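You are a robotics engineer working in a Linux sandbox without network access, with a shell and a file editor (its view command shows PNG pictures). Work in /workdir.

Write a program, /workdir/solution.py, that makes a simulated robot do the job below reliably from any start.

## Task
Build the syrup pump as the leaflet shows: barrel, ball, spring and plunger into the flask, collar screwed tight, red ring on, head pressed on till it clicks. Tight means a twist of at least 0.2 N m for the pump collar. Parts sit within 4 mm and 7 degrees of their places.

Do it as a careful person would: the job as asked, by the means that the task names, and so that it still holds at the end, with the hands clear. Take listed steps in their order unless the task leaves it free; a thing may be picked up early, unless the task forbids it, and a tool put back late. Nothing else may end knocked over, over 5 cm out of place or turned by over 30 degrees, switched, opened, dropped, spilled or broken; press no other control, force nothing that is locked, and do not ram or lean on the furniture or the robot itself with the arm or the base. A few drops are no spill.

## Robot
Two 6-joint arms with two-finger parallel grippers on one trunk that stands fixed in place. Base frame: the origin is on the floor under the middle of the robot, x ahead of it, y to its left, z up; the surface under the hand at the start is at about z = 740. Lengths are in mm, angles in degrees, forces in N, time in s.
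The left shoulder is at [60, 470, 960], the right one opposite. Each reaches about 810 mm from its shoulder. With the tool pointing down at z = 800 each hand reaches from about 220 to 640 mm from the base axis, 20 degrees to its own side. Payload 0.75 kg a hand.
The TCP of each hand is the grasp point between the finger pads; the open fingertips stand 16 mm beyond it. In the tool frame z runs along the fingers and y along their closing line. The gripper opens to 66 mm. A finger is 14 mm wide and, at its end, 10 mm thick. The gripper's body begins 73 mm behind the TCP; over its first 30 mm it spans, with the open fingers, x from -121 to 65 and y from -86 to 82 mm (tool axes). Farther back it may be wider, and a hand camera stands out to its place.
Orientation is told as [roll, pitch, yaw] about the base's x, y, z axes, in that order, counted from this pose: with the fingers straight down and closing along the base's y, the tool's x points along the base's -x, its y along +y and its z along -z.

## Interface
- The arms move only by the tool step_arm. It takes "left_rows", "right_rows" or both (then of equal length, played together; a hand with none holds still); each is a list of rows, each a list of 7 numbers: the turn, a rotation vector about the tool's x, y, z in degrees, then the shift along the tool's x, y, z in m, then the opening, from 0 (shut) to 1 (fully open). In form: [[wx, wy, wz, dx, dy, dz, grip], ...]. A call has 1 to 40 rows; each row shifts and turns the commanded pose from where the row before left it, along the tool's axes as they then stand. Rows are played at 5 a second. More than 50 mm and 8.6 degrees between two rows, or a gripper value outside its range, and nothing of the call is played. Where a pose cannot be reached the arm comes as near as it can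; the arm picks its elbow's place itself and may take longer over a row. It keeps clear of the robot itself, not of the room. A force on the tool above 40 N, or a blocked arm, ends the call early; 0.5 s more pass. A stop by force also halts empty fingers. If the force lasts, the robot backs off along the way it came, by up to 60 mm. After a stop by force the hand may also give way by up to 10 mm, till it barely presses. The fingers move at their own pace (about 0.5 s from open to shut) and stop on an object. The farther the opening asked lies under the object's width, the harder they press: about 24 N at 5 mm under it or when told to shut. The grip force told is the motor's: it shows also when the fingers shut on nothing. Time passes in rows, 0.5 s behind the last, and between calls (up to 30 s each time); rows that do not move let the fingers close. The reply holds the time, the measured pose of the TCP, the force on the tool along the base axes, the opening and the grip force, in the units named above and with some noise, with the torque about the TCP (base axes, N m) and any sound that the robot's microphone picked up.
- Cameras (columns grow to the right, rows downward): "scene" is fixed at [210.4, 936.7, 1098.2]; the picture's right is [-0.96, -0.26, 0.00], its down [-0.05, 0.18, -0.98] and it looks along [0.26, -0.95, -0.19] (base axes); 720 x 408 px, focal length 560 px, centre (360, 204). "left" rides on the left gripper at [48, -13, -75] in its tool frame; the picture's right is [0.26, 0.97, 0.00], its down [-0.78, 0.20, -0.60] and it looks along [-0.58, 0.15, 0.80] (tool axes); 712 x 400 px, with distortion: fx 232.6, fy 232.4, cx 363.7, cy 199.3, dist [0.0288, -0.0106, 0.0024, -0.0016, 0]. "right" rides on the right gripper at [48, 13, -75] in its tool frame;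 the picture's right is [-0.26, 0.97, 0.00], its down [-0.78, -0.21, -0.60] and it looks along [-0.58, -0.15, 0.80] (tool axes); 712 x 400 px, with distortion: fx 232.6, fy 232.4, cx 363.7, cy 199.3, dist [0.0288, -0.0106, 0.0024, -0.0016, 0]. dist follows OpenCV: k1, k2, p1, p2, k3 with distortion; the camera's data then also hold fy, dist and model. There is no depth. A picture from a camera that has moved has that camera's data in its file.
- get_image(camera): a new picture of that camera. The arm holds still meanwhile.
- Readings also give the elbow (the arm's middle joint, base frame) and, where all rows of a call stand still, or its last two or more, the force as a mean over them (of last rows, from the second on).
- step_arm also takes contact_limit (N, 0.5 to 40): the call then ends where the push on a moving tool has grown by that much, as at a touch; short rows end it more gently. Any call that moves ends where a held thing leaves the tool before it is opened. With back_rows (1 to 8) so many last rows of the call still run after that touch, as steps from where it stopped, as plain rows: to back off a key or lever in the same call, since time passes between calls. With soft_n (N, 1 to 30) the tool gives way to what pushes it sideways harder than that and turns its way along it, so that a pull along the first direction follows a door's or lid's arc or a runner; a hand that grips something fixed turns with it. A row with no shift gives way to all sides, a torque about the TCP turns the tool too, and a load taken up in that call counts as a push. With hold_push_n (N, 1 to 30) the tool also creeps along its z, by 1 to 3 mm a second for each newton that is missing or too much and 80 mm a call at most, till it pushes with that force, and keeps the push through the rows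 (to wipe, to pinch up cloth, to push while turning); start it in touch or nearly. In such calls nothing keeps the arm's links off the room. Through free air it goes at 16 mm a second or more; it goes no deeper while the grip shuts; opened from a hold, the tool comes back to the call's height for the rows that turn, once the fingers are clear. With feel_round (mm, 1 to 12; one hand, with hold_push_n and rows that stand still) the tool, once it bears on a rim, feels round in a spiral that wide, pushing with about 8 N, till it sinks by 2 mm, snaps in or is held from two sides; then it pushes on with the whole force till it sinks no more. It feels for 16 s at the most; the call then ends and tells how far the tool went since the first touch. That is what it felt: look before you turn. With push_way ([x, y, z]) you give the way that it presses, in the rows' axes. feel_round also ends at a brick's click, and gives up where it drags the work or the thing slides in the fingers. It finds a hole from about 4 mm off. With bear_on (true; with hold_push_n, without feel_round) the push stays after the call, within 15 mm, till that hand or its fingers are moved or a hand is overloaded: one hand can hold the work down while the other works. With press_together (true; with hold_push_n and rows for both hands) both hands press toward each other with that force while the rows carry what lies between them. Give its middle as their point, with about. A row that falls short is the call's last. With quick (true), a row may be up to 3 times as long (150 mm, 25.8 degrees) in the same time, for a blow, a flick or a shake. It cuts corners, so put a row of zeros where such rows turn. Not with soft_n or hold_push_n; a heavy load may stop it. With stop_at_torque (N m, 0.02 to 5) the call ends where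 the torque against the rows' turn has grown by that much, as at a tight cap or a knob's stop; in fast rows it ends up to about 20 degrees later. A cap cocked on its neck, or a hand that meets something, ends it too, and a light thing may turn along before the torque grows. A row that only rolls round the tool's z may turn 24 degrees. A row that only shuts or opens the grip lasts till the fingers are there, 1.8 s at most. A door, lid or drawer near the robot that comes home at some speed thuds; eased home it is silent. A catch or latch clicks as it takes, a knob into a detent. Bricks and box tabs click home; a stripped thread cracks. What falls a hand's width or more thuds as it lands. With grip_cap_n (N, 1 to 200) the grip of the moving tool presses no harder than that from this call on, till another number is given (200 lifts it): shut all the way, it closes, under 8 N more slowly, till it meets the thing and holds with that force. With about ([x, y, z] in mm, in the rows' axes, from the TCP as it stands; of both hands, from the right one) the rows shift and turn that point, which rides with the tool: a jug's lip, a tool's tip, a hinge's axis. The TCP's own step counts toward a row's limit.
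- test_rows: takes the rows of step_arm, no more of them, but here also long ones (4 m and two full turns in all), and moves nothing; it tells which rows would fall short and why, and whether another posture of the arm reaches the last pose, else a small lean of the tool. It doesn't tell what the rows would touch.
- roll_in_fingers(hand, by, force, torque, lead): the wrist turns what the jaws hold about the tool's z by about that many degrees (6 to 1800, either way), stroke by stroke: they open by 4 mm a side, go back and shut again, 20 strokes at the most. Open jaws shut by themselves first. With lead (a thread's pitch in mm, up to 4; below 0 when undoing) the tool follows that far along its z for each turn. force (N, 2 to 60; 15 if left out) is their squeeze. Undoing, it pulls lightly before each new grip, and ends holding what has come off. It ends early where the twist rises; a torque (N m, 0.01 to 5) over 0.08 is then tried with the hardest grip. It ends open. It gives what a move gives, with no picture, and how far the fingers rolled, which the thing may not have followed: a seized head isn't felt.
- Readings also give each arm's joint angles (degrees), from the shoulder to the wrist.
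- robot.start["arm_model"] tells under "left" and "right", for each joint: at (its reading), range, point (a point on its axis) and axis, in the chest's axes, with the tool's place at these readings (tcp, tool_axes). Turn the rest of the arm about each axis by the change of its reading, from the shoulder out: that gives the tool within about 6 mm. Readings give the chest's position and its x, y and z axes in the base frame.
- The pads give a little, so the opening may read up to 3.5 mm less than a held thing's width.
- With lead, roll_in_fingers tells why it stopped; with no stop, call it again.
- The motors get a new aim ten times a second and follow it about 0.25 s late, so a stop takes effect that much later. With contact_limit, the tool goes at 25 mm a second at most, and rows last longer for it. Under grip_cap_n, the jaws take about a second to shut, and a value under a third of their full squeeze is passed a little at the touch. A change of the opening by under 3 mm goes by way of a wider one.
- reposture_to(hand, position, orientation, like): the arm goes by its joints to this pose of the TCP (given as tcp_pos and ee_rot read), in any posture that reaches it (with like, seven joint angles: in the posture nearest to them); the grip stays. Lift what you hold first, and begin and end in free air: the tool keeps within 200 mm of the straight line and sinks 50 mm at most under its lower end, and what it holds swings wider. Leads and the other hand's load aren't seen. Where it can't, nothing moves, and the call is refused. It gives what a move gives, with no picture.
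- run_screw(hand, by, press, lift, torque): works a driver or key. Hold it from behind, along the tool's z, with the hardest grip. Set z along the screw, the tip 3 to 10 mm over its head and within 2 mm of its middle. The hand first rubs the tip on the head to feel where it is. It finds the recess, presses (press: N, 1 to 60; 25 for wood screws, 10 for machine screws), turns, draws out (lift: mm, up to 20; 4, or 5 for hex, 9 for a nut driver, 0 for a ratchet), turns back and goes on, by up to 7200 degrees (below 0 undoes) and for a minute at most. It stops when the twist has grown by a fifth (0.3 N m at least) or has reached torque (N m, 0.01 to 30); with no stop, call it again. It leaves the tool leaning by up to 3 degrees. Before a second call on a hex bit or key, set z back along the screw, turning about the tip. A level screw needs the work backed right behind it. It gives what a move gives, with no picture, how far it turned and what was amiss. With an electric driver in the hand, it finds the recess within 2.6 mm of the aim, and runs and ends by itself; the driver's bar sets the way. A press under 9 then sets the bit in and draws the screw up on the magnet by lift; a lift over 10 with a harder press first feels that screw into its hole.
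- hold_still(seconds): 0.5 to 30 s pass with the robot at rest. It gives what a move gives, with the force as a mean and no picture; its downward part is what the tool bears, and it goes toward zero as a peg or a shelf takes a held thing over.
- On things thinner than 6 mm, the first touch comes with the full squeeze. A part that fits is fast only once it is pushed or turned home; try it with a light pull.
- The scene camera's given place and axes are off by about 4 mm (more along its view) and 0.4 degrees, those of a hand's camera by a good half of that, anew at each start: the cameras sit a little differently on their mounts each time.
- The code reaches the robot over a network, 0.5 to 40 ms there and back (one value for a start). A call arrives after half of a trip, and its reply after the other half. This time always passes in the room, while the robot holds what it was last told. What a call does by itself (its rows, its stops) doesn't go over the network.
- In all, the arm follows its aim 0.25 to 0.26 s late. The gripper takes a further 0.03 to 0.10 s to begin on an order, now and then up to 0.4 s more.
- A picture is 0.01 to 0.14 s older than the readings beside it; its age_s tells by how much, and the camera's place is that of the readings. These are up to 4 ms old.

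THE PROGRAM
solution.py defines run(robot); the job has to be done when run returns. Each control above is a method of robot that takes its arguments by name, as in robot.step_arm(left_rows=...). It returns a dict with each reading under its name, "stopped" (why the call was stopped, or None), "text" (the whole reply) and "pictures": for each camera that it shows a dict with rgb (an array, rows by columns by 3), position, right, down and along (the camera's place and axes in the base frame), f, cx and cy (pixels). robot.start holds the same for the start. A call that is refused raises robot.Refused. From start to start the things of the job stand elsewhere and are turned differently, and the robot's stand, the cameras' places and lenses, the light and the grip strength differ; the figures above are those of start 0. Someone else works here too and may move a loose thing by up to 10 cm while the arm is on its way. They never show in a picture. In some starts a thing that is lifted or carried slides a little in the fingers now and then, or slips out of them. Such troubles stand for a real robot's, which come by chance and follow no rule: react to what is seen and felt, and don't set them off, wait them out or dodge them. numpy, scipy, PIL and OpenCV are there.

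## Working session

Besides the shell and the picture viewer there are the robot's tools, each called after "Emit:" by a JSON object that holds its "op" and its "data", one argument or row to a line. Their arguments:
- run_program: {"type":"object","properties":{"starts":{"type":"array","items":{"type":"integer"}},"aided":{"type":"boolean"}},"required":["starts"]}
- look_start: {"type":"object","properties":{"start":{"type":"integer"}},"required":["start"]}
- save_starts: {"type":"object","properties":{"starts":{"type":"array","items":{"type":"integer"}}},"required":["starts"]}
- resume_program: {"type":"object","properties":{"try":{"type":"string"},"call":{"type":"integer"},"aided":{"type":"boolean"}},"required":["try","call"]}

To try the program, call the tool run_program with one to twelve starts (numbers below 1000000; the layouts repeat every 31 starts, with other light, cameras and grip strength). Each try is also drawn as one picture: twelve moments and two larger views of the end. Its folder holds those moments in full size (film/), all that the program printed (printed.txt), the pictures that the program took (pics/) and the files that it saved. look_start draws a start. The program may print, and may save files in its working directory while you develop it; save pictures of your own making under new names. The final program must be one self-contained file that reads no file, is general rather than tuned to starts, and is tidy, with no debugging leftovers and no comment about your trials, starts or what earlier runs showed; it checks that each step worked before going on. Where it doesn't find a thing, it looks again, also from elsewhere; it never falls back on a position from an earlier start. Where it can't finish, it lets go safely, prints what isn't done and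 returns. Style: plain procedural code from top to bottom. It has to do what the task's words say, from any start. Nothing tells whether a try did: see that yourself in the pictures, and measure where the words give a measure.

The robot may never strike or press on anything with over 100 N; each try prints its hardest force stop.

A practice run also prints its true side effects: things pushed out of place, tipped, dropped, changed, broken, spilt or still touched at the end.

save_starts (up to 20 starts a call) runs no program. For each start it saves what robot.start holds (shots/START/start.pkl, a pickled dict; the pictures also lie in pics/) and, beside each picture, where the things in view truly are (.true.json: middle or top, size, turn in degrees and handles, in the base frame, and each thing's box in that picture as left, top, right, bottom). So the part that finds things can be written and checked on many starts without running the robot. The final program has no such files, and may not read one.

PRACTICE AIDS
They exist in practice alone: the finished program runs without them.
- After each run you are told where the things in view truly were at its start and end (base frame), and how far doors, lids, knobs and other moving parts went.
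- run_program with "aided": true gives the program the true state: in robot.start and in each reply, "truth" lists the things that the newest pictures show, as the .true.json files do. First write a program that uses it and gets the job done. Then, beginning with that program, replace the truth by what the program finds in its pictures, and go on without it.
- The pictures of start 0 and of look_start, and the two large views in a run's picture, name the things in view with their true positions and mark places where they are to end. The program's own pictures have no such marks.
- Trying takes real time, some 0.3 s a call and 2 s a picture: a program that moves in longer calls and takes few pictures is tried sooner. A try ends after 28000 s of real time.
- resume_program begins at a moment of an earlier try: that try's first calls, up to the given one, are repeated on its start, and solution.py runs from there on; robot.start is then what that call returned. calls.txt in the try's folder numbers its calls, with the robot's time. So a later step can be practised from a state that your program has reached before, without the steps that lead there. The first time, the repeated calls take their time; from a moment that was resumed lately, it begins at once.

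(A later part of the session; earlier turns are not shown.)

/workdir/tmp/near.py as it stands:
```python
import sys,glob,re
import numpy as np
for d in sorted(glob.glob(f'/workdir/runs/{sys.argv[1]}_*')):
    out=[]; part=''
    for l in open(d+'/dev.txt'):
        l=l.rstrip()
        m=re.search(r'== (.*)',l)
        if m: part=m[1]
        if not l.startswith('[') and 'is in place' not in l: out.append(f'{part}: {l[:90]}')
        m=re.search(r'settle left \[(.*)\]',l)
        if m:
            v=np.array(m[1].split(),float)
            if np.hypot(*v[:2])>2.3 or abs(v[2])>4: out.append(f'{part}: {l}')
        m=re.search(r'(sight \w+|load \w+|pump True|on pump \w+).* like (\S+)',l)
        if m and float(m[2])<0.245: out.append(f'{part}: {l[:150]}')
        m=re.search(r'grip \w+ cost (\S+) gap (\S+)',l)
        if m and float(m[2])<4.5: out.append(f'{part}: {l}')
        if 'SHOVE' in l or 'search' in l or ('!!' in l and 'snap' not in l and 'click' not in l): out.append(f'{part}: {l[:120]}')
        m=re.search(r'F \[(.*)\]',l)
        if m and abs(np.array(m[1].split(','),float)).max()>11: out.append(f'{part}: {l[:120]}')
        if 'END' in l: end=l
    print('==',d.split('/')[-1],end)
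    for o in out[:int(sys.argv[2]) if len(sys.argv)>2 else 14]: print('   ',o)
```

```bash
cd /workdir; ls; wc -l src/*.py; python3 tmp/near.py 035 | head -100
```

```text
__pycache__
build.sh
dev_wrap.py
devlib.py
exp
mont.py
pics
py
runs
sheet.py
shots
solution.py
src
start0
tmp
   368 src/10_core.py
    69 src/15_shapes.py
   176 src/20_camera.py
   117 src/30_calibrate.py
   168 src/40_outline.py
   113 src/50_room.py
   173 src/55_travel.py
   299 src/60_grasp.py
   237 src/65_find.py
   276 src/66_search.py
   120 src/70_handle.py
   303 src/80_build.py
  2419 total
== 035_start121 [492 732s] END cpu 95
    add spring: [147 251s] !! step_arm thud stopped in row 19 (right hand): the held thing left the tool; the commanded pose is now the 
    add spring: the right arm was stopped on its way: stopped in row 19 (right hand): the held thing left 
    add spring: the spring has slipped out of the fingers
    add spring: [148 252s] search spring
    add ring: [425 634s] load ring like 0.17 d [ 0.57 -0.13 -1.02] lean 5.3>3.3 y -0.6 w 20.5 <err [-5.9 -0.9  0.4] tilt 2/5>
== 035_start140 [520 764s] END cpu 98
== 035_start142 [521 779s] END cpu 107
    add barrel: [79 142s] load barrel like 0.12 d [ 0.41  0.06 -0.24] lean 106.0>102.5 y 0.2 w 22.0 <err [-1.5  4.3 -1. ] tilt 4/1>
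== 035_start143 [596 875s] END cpu 118
    add ring: [482 689s] load ring like 0.22 d [ 0.44  0.02 -0.22] lean -20.5>-21.9 y -0.4 w 20.7 <err [ 1.5 -0.5 -0.7] tilt 1/0>
== 035_start144 [556 805s] END cpu 104
    add ring: [484 694s] load ring like 0.22 d [ 0.22 -0.16 -0.28] lean 0.6>-0.1 y -0.7 w 20.4 <err [-0.4  0.6 -0.1] tilt 1/1>
== 035_start147 [550 835s] END cpu 108
    add ring: [451 667s] load ring like 0.22 d [ 0.29 -0.09 -0.43] lean 0.6>-0.2 y -0.4 w 20.6 <err [ 2.   3.5 -0.7] tilt 1/0>
== 035_start148 [536 794s] END cpu 97
    add barrel: the flask was not where it had been
    add ring: [465 690s] load ring like 0.23 d [ 0.4  -0.14 -0.67] lean 5.5>-0.4 y -0.8 w 20.5 <err [ 2.8  4.3 -0.2] tilt 6/5>
== 035_start149 [497 728s] END cpu 95
    add ring: [425 617s] load ring like 0.23 d [ 0.38 -0.19 -0.48] lean 0.7>-0.4 y -0.2 w 20.5 <err [ 2.6 -1.4 -1.2] tilt 1/0>
== 035_start153 [518 742s] END cpu 89
    add ball: [102 167s] grip right cost 14.8 gap 4.4 pinch (6, 12) tilt 15
    add ring: [450 638s] load ring like 0.18 d [ 0.06 -0.09 -0.01] lean -4.8>-5.5 y -0.6 w 20.2 <err [-4.4  3.5 -1.2] tilt 1/0>
== 035_start154 [557 805s] END cpu 105
    add barrel: [101 179s] load barrel like 0.23 d [3.19 0.03 0.13] lean 102.2>100.3 y 0.8 w 21.8 <err [4.8 4.8 3.5] tilt 2/2>
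    add ring: [460 660s] settle left [0.96 0.38 4.08]
== 035_start155 [537 798s] END cpu 99
    add barrel: [76 144s] load barrel like 0.22 d [ 0.   -0.24 -0.77] lean 105.6>106.3 y 0.0 w 21.8 <err [4.4 0.9 1.5] tilt 1/1>
    add plunger: [190 317s] load plunger like 0.23 d [-1.52  0.13  0.13] lean -34.1>-27.6 y 0.1 w 8.6 <err [ 9.7 -1.1  1.2] tilt 6/1>
    add ring: [423 620s] load ring like 0.23 d [ 0.41  0.   -0.47] lean -10.1>-11.0 y 0.2 w 20.4 <err [ 5.4  0.5 -0.2] tilt 1/0>
    add head: [439 643s] SHOVE head ('head', array([25.98, 15.  ,  0.  ]), 'right') tilt 28
== 035_start92 [556 805s] END cpu 106
    add barrel: [62 115s] load barrel like 0.24 d [ 0.06 -0.05 -0.56] lean 96.3>96.0 y 0.1 w 6.9 <err [-0.2  2.3  0.3] tilt 86/86>
    add barrel: [99 180s] load barrel like 0.21 d [-0.51  0.27  1.62] lean 101.1>100.0 y -0.2 w 22.2 <err [1.5 2.9 2. ] tilt 1/1>
    add ball: [121 208s] settle left [-1.79  0.9  -7.92]
    add ball: something is in the way of the left hand
```

```bash
cd /workdir; cat src/10_core.py src/15_shapes.py src/20_camera.py
```

```text
"""Builds the syrup pump: barrel, ball, spring, plunger, collar, ring and head go onto the flask.

Lengths are in mm, angles in degrees. A pose is a pair (place, axes) in the base frame.
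"""
import cv2
import numpy as np
from scipy import ndimage
from scipy.spatial.transform import Rotation

HANDS = ("left", "right")
SIDE = {"left": 1, "right": -1}
OTHER = {"left": "right", "right": "left"}
UP = np.array([0.0, 0.0, 1.0])
TABLE_Z, BOARD_Z = 740.0, 748.0
FULL_OPEN = 66.0

STATE = {}


class Trouble(Exception):
    """A step did not work out; it can be tried again."""


class Hopeless(Exception):
    """The job can't be finished."""


# ---------------------------------------------------------------- geometry

def unit(v):
    v = np.asarray(v, float)
    return v / (np.linalg.norm(v, axis=-1, keepdims=True) + 1e-12)


def turn(vector):
    return Rotation.from_rotvec(vector, degrees=True).as_matrix()


def turn_of(axes):
    return Rotation.from_matrix(axes).as_rotvec(degrees=True)


def about_y(angle):
    c, s = np.cos(np.radians(angle)), np.sin(np.radians(angle))
    return np.array([[c, 0, s], [0, 1, 0], [-s, 0, c]])


def about_z(angle):
    c, s = np.cos(np.radians(angle)), np.sin(np.radians(angle))
    return np.array([[c, -s, 0], [s, c, 0], [0, 0, 1]])


def heading(angle):
    return about_z(angle)[:, 0]


def bearing(v):
    return np.degrees(np.arctan2(v[1], v[0]))


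def wrap(angle):
    return (angle + 180) % 360 - 180


def angle_between(a, b):
    return np.degrees(np.arccos(np.clip(unit(a) @ unit(b), -1, 1)))


def frame_on(axis):
    """Axes whose z is the given direction."""
    z = unit(axis)
    x = unit(np.cross([0, 1, 0] if abs(z[1]) < 0.9 else [1, 0, 0], z))
    return np.column_stack([x, np.cross(z, x), z])


def circle(count):
    angles = np.linspace(0, 2 * np.pi, count, endpoint=False)
    return np.column_stack([np.cos(angles), np.sin(angles), 0 * angles])


def chain(outer, inner):
    return outer[0] + outer[1] @ inner[0], outer[1] @ inner[1]


def relative(outer, pose):
    return (pose[0] - outer[0]) @ outer[1], outer[1].T @ pose[1]


def carry(pose, points):
    return pose[0] + np.asarray(points, float) @ pose[1].T


def moved(pose, shift):
    return pose[0] + shift, pose[1]


def spun(pose, point, angle):
    """The pose turned about the upright line through the point."""
    return point + about_z(angle) @ (pose[0] - point), about_z(angle) @ pose[1]


def best_of(entries, count=1):
    """The entries with the highest first values."""
    return sorted(entries, key=lambda entry: -entry[0])[:count]


def cheapest_first(entries):
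    return sorted(entries, key=lambda entry: entry[0])


def solve(misfit, x, spread, scale, rounds=4, noise=0.5):
    """Robust least squares. The unknowns are expected at zero, give or take their spread.

    Returns the unknowns, the misfits left and the unknowns' covariance.
    """
    x, spread = np.array(x, float), np.array(spread, float)
    for _ in range(rounds):
        errors = misfit(x)
        slopes = np.array([(misfit(x + 1e-3 * step) - errors) * 1e3 for step in np.eye(len(x))])
        step = np.zeros(len(x))
        for _ in range(4):
            weighted = slopes / (1 + ((errors + step @ slopes) / scale) ** 2) / noise ** 2
            normal = weighted @ slopes.T + np.diag(spread ** -2)
            step = -np.linalg.solve(normal, weighted @ errors + x / spread ** 2)
        x = x + step
    return x, misfit(x), np.linalg.inv(normal)


# ---------------------------------------------------------------- the arms' kinematics

UPPER_ARM = np.array([59.55, 0.0, 300.0])
FOREARM, WRIST_TO_TCP = 300.0, 199.8
TOOL_DOWN = np.diag([-1.0, 1.0, -1.0])
JOINT_LOW = np.array([-60, -60, 20, -160, 14, -168])
JOINT_HIGH = np.array([130, 69.5, 160, 160, 120, 168])
JOINT_GIVE = np.array([0.6, 0.25, 0.25, 1, 1, 2])  # degrees for each N m


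def shoulder(hand):
    return np.array([60.0, 470.0 * SIDE[hand], 960.0])


def links(hand, q):
    """The elbow, the wrist, the tool's axes and the six joint axes."""
    s = SIDE[hand]
    waist = about_z(-s * q[0])
    fore = waist @ about_y(q[1] + q[2])
    rolled = fore @ about_z(-s * q[3])
    tool = rolled @ about_y(q[4]) @ about_z(-s * q[5])
    elbow = shoulder(hand) + waist @ about_y(q[1]) @ UPPER_ARM
    axes = np.array([-s * UP, waist[:, 1], waist[:, 1], -s * fore[:, 2], rolled[:, 1], -s * tool[:, 2]])
    return elbow, elbow + FOREARM * fore[:, 2], tool, axes


def forward(hand, q):
    _, wrist, tool, _ = links(hand, q)
    return wrist + WRIST_TO_TCP * tool[:, 2], tool


def inverse(hand, place, axes):
    """The joint angles for a pose; out of reach, those of the stretched arm."""
    s = SIDE[hand]
    wrist = place - WRIST_TO_TCP * axes[:, 2] - shoulder(hand)
    upper = np.linalg.norm(UPPER_ARM)
    crook = np.arctan2(UPPER_ARM[0], UPPER_ARM[2])
    bend = np.arccos(np.clip((wrist @ wrist - upper ** 2 - FOREARM ** 2) / (2 * upper * FOREARM), -1, 1))
    lean = np.arctan2(np.hypot(*wrist[:2]), wrist[2])
    lean -= np.arctan2(FOREARM * np.sin(bend), upper + FOREARM * np.cos(bend))
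    q = np.degrees([-s * np.arctan2(wrist[1], wrist[0]), lean - crook, bend + crook])
    m = (about_z(-s * q[0]) @ about_y(q[1] + q[2])).T @ axes
    return np.r_[q, np.degrees([-s * np.arctan2(m[1, 2], m[0, 2]), np.arccos(np.clip(m[2, 2], -1, 1)),
                                -s * np.arctan2(m[2, 1], -m[2, 0])])]


def weight_torque(hand, q):
    """The torque of the arm's own weight on each joint, N m."""
    elbow, wrist, tool, axes = links(hand, q)
    base = shoulder(hand)
    points = np.array([base, base, elbow, wrist, wrist, wrist])
    centres = np.array([(base + elbow) / 2, 0.45 * elbow + 0.55 * wrist, wrist + tool @ [-10, 0, 90]])
    carried = np.array([[0.8, 0.7, 0.9]] * 2 + [[0, 0.7, 0.9]] + [[0, 0, 0.9]] * 3)
    moment = carried @ centres - carried.sum(1)[:, None] * points
    return 0.00981 * (moment[:, 0] * axes[:, 1] - moment[:, 1] * axes[:, 0])


def joint_error(hand, q):
    """What the joints truly stand beyond their readings."""
    arm = STATE[hand]
    return arm["offsets"] + arm["flex"] * (weight_torque(hand, q) - [0, 7, 3.8, 0, 0, 0])


def true_pose(hand, q):
    return forward(hand, q + joint_error(hand, q))


def joints_for(hand, place, axes):
    """The readings at which the tool truly has this pose."""
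    q = inverse(hand, place, axes)
    return q - joint_error(hand, q)


def joint_margin(q):
    return min((q - JOINT_LOW).min(), (JOINT_HIGH - q).min())


def sag_and_drag(hand, q):
    """How far each joint hangs beyond its command, and how far friction makes it trail."""
    load = weight_torque(hand, q)
    sag = load * [0, 0.158, 0.145, 0.4, 0.2, 0] - [0, 0, 0, 0, 0.04, 0]
    return sag, np.array([0.29, 0.1 + 0.087 * abs(load[1]), 0.47, 0.2, 0.15, 0.3])


# ---------------------------------------------------------------- moving

def take_reply(reply):
    STATE["reply"] = reply
    for hand in HANDS:
        axes = Rotation.from_euler("xyz", reply[hand + "_ee_rot"], degrees=True).as_matrix() @ TOOL_DOWN
        STATE[hand]["q"] = inverse(hand, np.array(reply[hand + "_tcp_pos"], float), axes)
        STATE[hand]["width"] = reply[hand + "_grip_width"]
    return reply


def begin(robot):
    STATE.clear()
    STATE.update({"robot": robot, "things": {}, "built": [], "unchecked": [], "ruled_out": [], "last place": {},
                  "board": np.zeros(3), "leaflet": None})
    for hand in HANDS:
        STATE[hand] = {"offsets": np.zeros(6), "flex": np.zeros(6), "mount": np.zeros(6), "grip": FULL_OPEN,
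                       "holds": None, "rows": 0, "first picture": robot.start["pictures"][hand]}
    take_reply(robot.start)
    for hand in HANDS:
        STATE[hand]["command"] = STATE[hand]["q"].copy()


def tool_pose(hand):
    return true_pose(hand, STATE[hand]["q"])


def play(hand, commands):
    """Sends joint commands, one a row. Returns why the arm was stopped, if it was."""
    arm = STATE[hand]
    rows = []
    place, axes = forward(hand, arm["command"])
    for q in commands:
        goal, goal_axes = forward(hand, q)
        spin = turn_of(axes.T @ goal_axes)
        count = int(max(np.linalg.norm(goal - place) / 48, np.linalg.norm(spin) / 8.4)) + 1
        for k in range(count):
            shift = (axes @ turn(spin * k / count)).T @ (goal - place) / count / 1000
            rows.append([float(v) for v in (*(spin / count), *shift, arm["grip"] / FULL_OPEN)])
        place, axes = goal, goal_axes
    arm["command"], arm["rows"] = np.array(commands[-1]), arm["rows"] + len(rows)
    for k in range(0, len(rows), 40):
        reply = take_reply(STATE["robot"].step_arm(**{hand + "_rows": rows[k:k + 40]}))
        if reply["stopped"] or "out of reach" in reply["text"]:
            lose_command(hand)
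            return reply["stopped"] or "out of reach"
    return None


def lose_command(hand):
    """After a move that the robot steered itself, the command is only known roughly."""
    arm = STATE[hand]
    arm["command"] = arm["q"] - sag_and_drag(hand, arm["q"])[0]
    arm["rows"] = np.inf


def renew_command(hand):
    """In free air, gives the arm an absolute command at the place where it stands: the sum of many rows drifts."""
    arm = STATE[hand]
    command = arm["q"] - sag_and_drag(hand, arm["q"])[0]
    place, axes = forward(hand, command)
    angles = Rotation.from_matrix(axes @ TOOL_DOWN).as_euler("xyz", degrees=True)
    try:
        take_reply(STATE["robot"].reposture_to(hand=hand, position=place.tolist(), orientation=angles.tolist(),
                                               like=np.insert(command, 2, 0).tolist()))
    except STATE["robot"].Refused:
        return
    arm["command"], arm["rows"] = command, 0


def follow(hand, path):
    """Leads the joints along a list of readings, making up for sag and friction."""
    commands, last, way = [], STATE[hand]["q"].copy(), np.zeros(6)
    for q in path:
        shifted = abs(q - last) > 0.08
        way[shifted] = np.sign(q - last)[shifted]
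        last[shifted] = q[shifted]
        sag, drag = sag_and_drag(hand, q)
        commands.append(q - sag + way * drag)
    return play(hand, commands)


def joint_path(hand, start, goal, step=35.0):
    """Readings along a move by the joints, gentle at its ends."""
    rough = [forward(hand, start + (goal - start) * t) for t in np.linspace(0, 1, 7)]
    length = sum(max(np.linalg.norm(b[0] - a[0]) / step, np.linalg.norm(turn_of(a[1].T @ b[1])) / 7)
                 for a, b in zip(rough, rough[1:]))
    shares = np.cumsum([0.5] + [1.0] * int(length) + [0.5, 0.2])
    return [start + (goal - start) * t for t in shares / shares[-1]]


def straight_path(hand, start, goal, step=10.0):
    """Readings along a straight move between two true poses."""
    spin = turn_of(start[1].T @ goal[1])
    count = int(max(np.linalg.norm(goal[0] - start[0]) / step, np.linalg.norm(spin) / 5)) + 1
    return [joints_for(hand, start[0] + (goal[0] - start[0]) * t, start[1] @ turn(spin * t))
            for t in np.arange(1, count + 1) / count]


def move_straight(hand, pose, step):
    stopped = follow(hand, straight_path(hand, tool_pose(hand), pose, step))
    if stopped:
        raise Trouble(f"the {hand} arm was stopped: {stopped}")


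def joint_levers(hand, q, point):
    """How a point that rides with the tool moves for a degree at each joint."""
    here = carry(true_pose(hand, q), point)
    return np.column_stack([(carry(true_pose(hand, q + 0.01 * e), point) - here) * 100 for e in np.eye(6)])


def settle(hand, pose, point=(0, 0, 10), level=0.8, height=1.5, tries=8):
    """Works a point of the tool to where this pose has it, against friction. Returns what is left to go."""
    arm = STATE[hand]
    goal, aim = joints_for(hand, *pose), carry(pose, point)
    extra, highs = np.zeros(6), []
    for _ in range(tries):
        miss = aim - carry(tool_pose(hand), point)
        highs.append(-miss[2])
        if np.hypot(*miss[:2]) < level and abs(miss[2]) < height or np.linalg.norm(miss) > 12:
            break
        rests_on_something = len(highs) > 3 and highs[-1] > height and abs(highs[-4] - highs[-1]) < 0.4
        if rests_on_something:
            play(hand, [bearing_down(hand, arm["q"], 0)])
            break
        step = np.where(abs(goal - arm["q"]) > [0.35, 0.6, 0.7, 1.2, 1.2, 1.0], goal - arm["q"], 0)
        levers = joint_levers(hand, arm["q"], point)
        weights = np.array([1, 1, 1 if abs(miss[2]) > height else 0.1])
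        freedom = np.array([0.15, 0.5 if abs(miss[2]) > height else 0.02, 0.15, 1, 1, 0.01])
        scaled = weights[:, None] * levers * freedom
        step += freedom * np.linalg.solve(scaled.T @ scaled + 0.1 * np.eye(6), scaled.T @ (weights * (miss - levers @ step)))
        way = np.sign(step) * (abs(step) * np.linalg.norm(levers, axis=0) > 0.25) + np.sign(step) * (abs(step) > 0.9)
        way = np.sign(way)
        extra = np.where(way * extra > 0, extra, 0)
        sag, drag = sag_and_drag(hand, arm["q"])
        wanted = arm["q"] + step
        if play(hand, [np.where(way != 0, wanted - sag + [0.8, 0.8, 0.8, 0.5, 0.5, 0.8] * way * drag + extra, arm["command"])]):
            break
        extra = np.clip(extra + 0.7 * (wanted - arm["q"]) * (way != 0), -0.6, 0.6)
    return aim - carry(tool_pose(hand), point)


def bearing_down(hand, q, force):
    """The command that makes the tool press down with about this force while it stands at these readings."""
    sag, drag = sag_and_drag(hand, q)
    torque = -force * np.degrees(joint_levers(hand, q, (0, 0, 10))[2]) / 1000
    return q - sag + JOINT_GIVE * torque + drag * np.sign(torque) * [0, 1, 1, 0, 0, 0] * min(force / 4, 1)


def set_grip(hand, width):
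    arm = STATE[hand]
    arm["grip"] = float(np.clip(width, 0, FULL_OPEN))
    play(hand, [arm["command"]] * 2)
    if arm["grip"] > 0 and abs(arm["width"] - arm["grip"]) > 2:
        play(hand, [arm["command"]] * 2)
    return arm["width"]


# ---------------------------------------------------------------- the parts' shapes

def turned(*corners):
    """A solid turned about z, from the corners (radius, height) of its section, counter-clockwise."""
    return np.array(corners, float), (np.zeros(3), np.eye(3))


def rod(start, end, radius):
    along = np.subtract(end, start)
    length = np.linalg.norm(along)
    return turned((0, 0), (radius, 0), (radius, length), (0, length))[0], (np.array(start, float), frame_on(along))


SHAPES = {
    "flask": [turned((0, 0), (47.5, 0), (47.5, 98), (45.1, 108), (37.5, 119), (16.7, 132), (16.7, 150), (12.5, 150),
                     (12.5, 100), (0, 100))],
    "barrel": [turned((0, 0), (4, 0), (4, 60), (11.75, 68), (11.75, 135), (16, 135), (16, 138), (10.4, 138),
                      (9, 136.5), (9, 72), (0, 72))],
    "ball": [turned(*[(6 * np.sin(a), 6 - 6 * np.cos(a)) for a in np.linspace(0, np.pi, 13)])],
    "spring": [turned((6.3, 0), (7.6, 0), (7.6, 30), (6.3, 30))],
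    "plunger": [turned((0, 0), (8.5, 0), (8.5, 10.5), (5, 10.5), (5, 73), (4, 74), (0, 74))],
    "collar": [turned((18, 0), (21.5, 0), (21.5, 20), (5.65, 20), (5.65, 17), (18, 17))],
    "ring": [turned((5.7, 0), (11, 0), (11, 13), (5.7, 13))],
    "head": [turned((5.3, 0), (11, 0), (11, 17), (16, 17), (16, 27), (14, 29), (0, 29), (0, 12), (5.3, 12)),
             rod((14, 0, 21.5), (47, 0, 20.8), 3.75), rod((46, 0, 21.3), (52.5, 0, 10.3), 3.7)],
}
HEIGHT = {name: solids[0][0][:, 1].max() for name, solids in SHAPES.items()}


def solids_of(name, pose):
    return [(profile, chain(pose, local)) for profile, local in SHAPES[name]]


def middle_of(name, pose):
    return carry(pose, (0, 0, HEIGHT[name] / 2))


def inside_profile(profile, r, z):
    a, b = profile, np.roll(profile, -1, 0)
    a, b = a[a[:, 1] != b[:, 1]], b[a[:, 1] != b[:, 1]]
    share = (z[..., None] - a[:, 1]) / (b[:, 1] - a[:, 1])
    return ((share >= 0) & (share < 1) & (r[..., None] < a[:, 0] + share * (b[:, 0] - a[:, 0]))).sum(-1) % 2 == 1


def distance_to(solid, points):
    """How far each point is from the solid; below zero inside it."""
    profile, (place, axes) = solid
    local = (points - place) @ axes
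    spots = np.column_stack([np.hypot(local[:, 0], local[:, 1]), local[:, 2]])
    steps = np.roll(profile, -1, 0) - profile
    offsets = spots[:, None] - profile
    shares = np.clip((offsets * steps).sum(2) / (steps * steps).sum(1), 0, 1)
    distance = np.linalg.norm(offsets - shares[..., None] * steps, axis=2).min(1)
    return np.where(inside_profile(profile, *spots.T), -distance, distance)


def surface_points(solids, spacing):
    points = []
    for profile, pose in solids:
        for a, b in zip(profile, np.roll(profile, -1, 0)):
            for r, z in np.linspace(a, b, int(np.linalg.norm(b - a) / spacing) + 1, endpoint=False):
                points.append(carry(pose, r * circle(4 * int(np.ceil(1.6 * r / spacing)) or 1) + z * UP))
    return np.vstack(points)


SURFACE = {name: surface_points(solids, 1.5) for name, solids in SHAPES.items()}


# ---------------------------------------------------------------- the hand cameras

LEFT_CAMERA_PLACE = np.array([47.8, -12.7, -74.85])
LEFT_CAMERA_AXES = Rotation.from_matrix(np.array([[0.2558, 0.9667, 0.0], [-0.776, 0.2054, -0.5965],
                                                  [-0.5766, 0.1526, 0.8026]]).T).as_matrix()
PACKING = 8000


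def camera_in_tool(hand):
    mirror = np.array([1, SIDE[hand], 1])
    axes = mirror[:, None] * LEFT_CAMERA_AXES * [SIDE[hand], 1, 1]
    mount = STATE[hand]["mount"]
    return LEFT_CAMERA_PLACE * mirror + mount[:3], turn(mount[3:]) @ axes


def camera_pose(hand, q):
    place, axes = true_pose(hand, q)
    offset, twist = camera_in_tool(hand)
    return place + axes @ offset, axes @ twist


def project(view, points, pose=None):
    place, axes = view["pose"] if pose is None else pose
    lens = view["lens"]
    seen = (np.asarray(points, float) - place) @ axes
    depth = np.maximum(seen[..., 2], 0.01)
    x, y = seen[..., 0] / depth, seen[..., 1] / depth
    k1, k2, p1, p2 = lens["dist"][:4]
    r2 = np.minimum(x * x + y * y, 4.2)
    gain = 1 + k1 * r2 + k2 * r2 * r2
    near = r2 < 4.2
    return np.stack([lens["f"] * (x * gain + near * (2 * p1 * x * y + p2 * (r2 + 2 * x * x))) + lens["cx"],
                     lens["fy"] * (y * gain + near * (p1 * (r2 + 2 * y * y) + 2 * p2 * x * y)) + lens["cy"]], -1)


def rays(view, pixels):
    """Directions of pixels in the camera's own axes."""
    lens = view["lens"]
    pixels = np.asarray(pixels, float)
    a, b = (pixels[..., 0] - lens["cx"]) / lens["f"], (pixels[..., 1] - lens["cy"]) / lens["fy"]
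    k1, k2, p1, p2 = lens["dist"][:4]
    x, y = a, b
    for _ in range(8):
        r2 = np.minimum(x * x + y * y, 4.2)
        gain = 1 + k1 * r2 + k2 * r2 * r2
        x, y = (a - 2 * p1 * x * y - p2 * (r2 + 2 * x * x)) / gain, (b - p1 * (r2 + 2 * y * y) - 2 * p2 * x * y) / gain
    return np.stack([x, y, np.ones_like(x)], -1)


def on_plane(pose, directions, height):
    d = directions @ pose[1].T
    return pose[0] + d * ((height - pose[0][2]) / np.minimum(d[..., 2], -1e-3))[..., None]


def packed(image):
    """A picture with values between -4 and 4, in a form that takes little memory."""
    return np.round(image * PACKING).astype(np.int16)


def sample(image, pixels):
    """The picture's values at these pixels; zero outside it."""
    flat = np.clip(np.asarray(pixels, np.float32).reshape(-1, 2), -9999, 9999)
    padded = np.zeros(((len(flat) // 1024 + 1) * 1024, 2), np.float32)
    padded[:len(flat)] = flat
    values = cv2.remap(image, padded.reshape(-1, 1024, 2), None, cv2.INTER_LINEAR, borderMode=cv2.BORDER_CONSTANT)
    values = values.astype(np.float32) / (PACKING if image.dtype == np.int16 else 1)
    return values.reshape((-1,) + image.shape[2:])[:len(flat)].reshape(np.shape(pixels)[:-1] + image.shape[2:])


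def blur(image, sigma):
    return cv2.GaussianBlur(image.astype(np.float32), (0, 0), sigma)


def make_view(hand, picture):
    arm = STATE[hand]
    return {"hand": hand, "rgb": np.array(picture["rgb"], np.uint8), "q": arm["q"].copy(), "width": arm["width"],
            "lens": {key: picture[key] for key in ("f", "fy", "cx", "cy", "dist")}, "pose": camera_pose(hand, arm["q"]),
            "load": solids_of(arm["holds"], arm["in_hand"]) if arm["holds"] else []}


def blank_view(hand):
    """What the hand's camera could see as the fingers stand, in the tool's axes and with no picture."""
    view = make_view(hand, STATE[hand]["first picture"])
    free_of_fingers(view)
    return dict(view, pose=camera_in_tool(hand))


def look(hand):
    return make_view(hand, STATE["robot"].get_image(camera=hand)["pictures"][hand])


# One finger in the tool's axes, y counted from its pad: the corners of the tip, and the far ends of the
# two long edges that the camera sees. FINGER_PIECES are convex pieces that together cover the finger.
FINGER_EDGES = np.array([[8.77, 0.33, 17.34], [-1.13, -0.08, 16.29], [20.04, 26.13, -39.86], [-28.84, 7.68, -60.23]])
FINGER_PIECES = [np.vstack([FINGER_EDGES, [19, 8, -60]]),
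                 np.array([[17.2 + 10.5 * np.cos(a), y, -49 + 10.5 * np.sin(a)]
                           for a in np.radians(np.arange(-90, 91, 30)) for y in (6.5, 27.5)]),
                 np.array([[x, y, z] for x, z in ((19.7, -48), (19.7, -75), (-29, -60), (-29, -72)) for y in (7, 27.5)])]


def on_finger(points, width, side):
    return (points + [0, width / 2, 0]) * [1, side, 1]


def fill_hull(mask, pixels, value):
    corners = cv2.convexHull(np.clip(pixels * 16, -60000, 60000).astype(np.int32))
    cv2.fillConvexPoly(mask, corners, value, shift=4)


def blot_out(mask, view, points, pose):
    """Sets the mask to zero where a camera at this pose sees the hull of the points."""
    points = points[(points - pose[0]) @ pose[1][:, 2] > 15]
    if len(points) > 2:
        fill_hull(mask, project(view, points, pose), 0)


def blot_out_solids(mask, view, solids, pose):
    for profile, frame in solids:
        rings = carry(frame, profile[:, :1, None] * circle(16) + profile[:, 1:, None] * UP)
        for pair in zip(rings, np.roll(rings, -1, 0)):
            blot_out(mask, view, np.vstack(pair), pose)


def free_of_fingers(view):
    """1 where the picture shows something other than the hand's own fingers and what they hold."""
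    if "free" not in view:
        mask, pose = np.ones(view["rgb"].shape[:2], np.uint8), camera_in_tool(view["hand"])
        for side in (-1, 1):
            for piece in FINGER_PIECES:
                fill_hull(mask, project(view, on_finger(piece, view["width"], side), pose), 0)
        blot_out_solids(mask, view, view["load"], pose)
        view["free"] = cv2.erode(mask, np.ones((7, 7)), borderValue=1)
    return view["free"]


def table_colour(view):
    if "white" not in view:
        rows, columns = view["rgb"].shape[:2]
        grid = np.stack(np.meshgrid(np.arange(4, columns, 8), np.arange(4, rows, 8)), -1).reshape(-1, 2)
        x, y, _ = on_plane(view["pose"], rays(view, grid), TABLE_Z).T
        free = sample(free_of_fingers(view), grid) > 0.5
        table = free & (x > 240) & (x < 740) & (y > -400) & (y < 480)
        colours = sample(view["rgb"], grid[table if table.sum() > 60 else free])
        light = colours.sum(1)
        low, high = np.percentile(light, [82, 96])
        view["white"] = np.median(colours[(light >= low) & (light <= high)], 0) + 0.1
    return view["white"]


def whitened(view):
    return view["rgb"] / table_colour(view)


def step_along(image, pixels, normals, reach, sign=1):
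    """Looks along each normal for the steepest rise (sign -1: fall, 0: either). Returns offsets and heights."""
    spots = np.arange(-reach - 1.5, reach + 1.6, 0.5)
    values = sample(image, pixels[:, None] + normals[:, None] * spots[None, :, None])
    rise = values[:, 4:] - values[:, :-4]
    if rise.ndim == 3:
        rise = np.linalg.norm(rise, axis=2) / np.sqrt(3)
    else:
        sign = np.broadcast_to(sign, len(pixels))[:, None]
        rise = np.where(sign == 0, abs(rise), rise * sign)
    rows = np.arange(len(pixels))
    best = (rise[:, 1:-1] * (1 - 0.4 * (spots[3:-3] / reach) ** 2)).argmax(1) + 1
    before, peak, after = rise[rows, best - 1], rise[rows, best], rise[rows, best + 1]
    fine = np.clip(0.25 * (before - after) / np.minimum(before - 2 * peak + after, -1e-6), -0.5, 0.5)
    return spots[best + 2] + fine, np.where((peak >= before) & (peak >= after), peak, 0)


def normals_of(view, points, tangents, pose=None):
    pixels = project(view, points, pose)
    along = unit(project(view, points + 0.1 * tangents, pose) - pixels)
    return pixels, np.column_stack([-along[:, 1], along[:, 0]])
```

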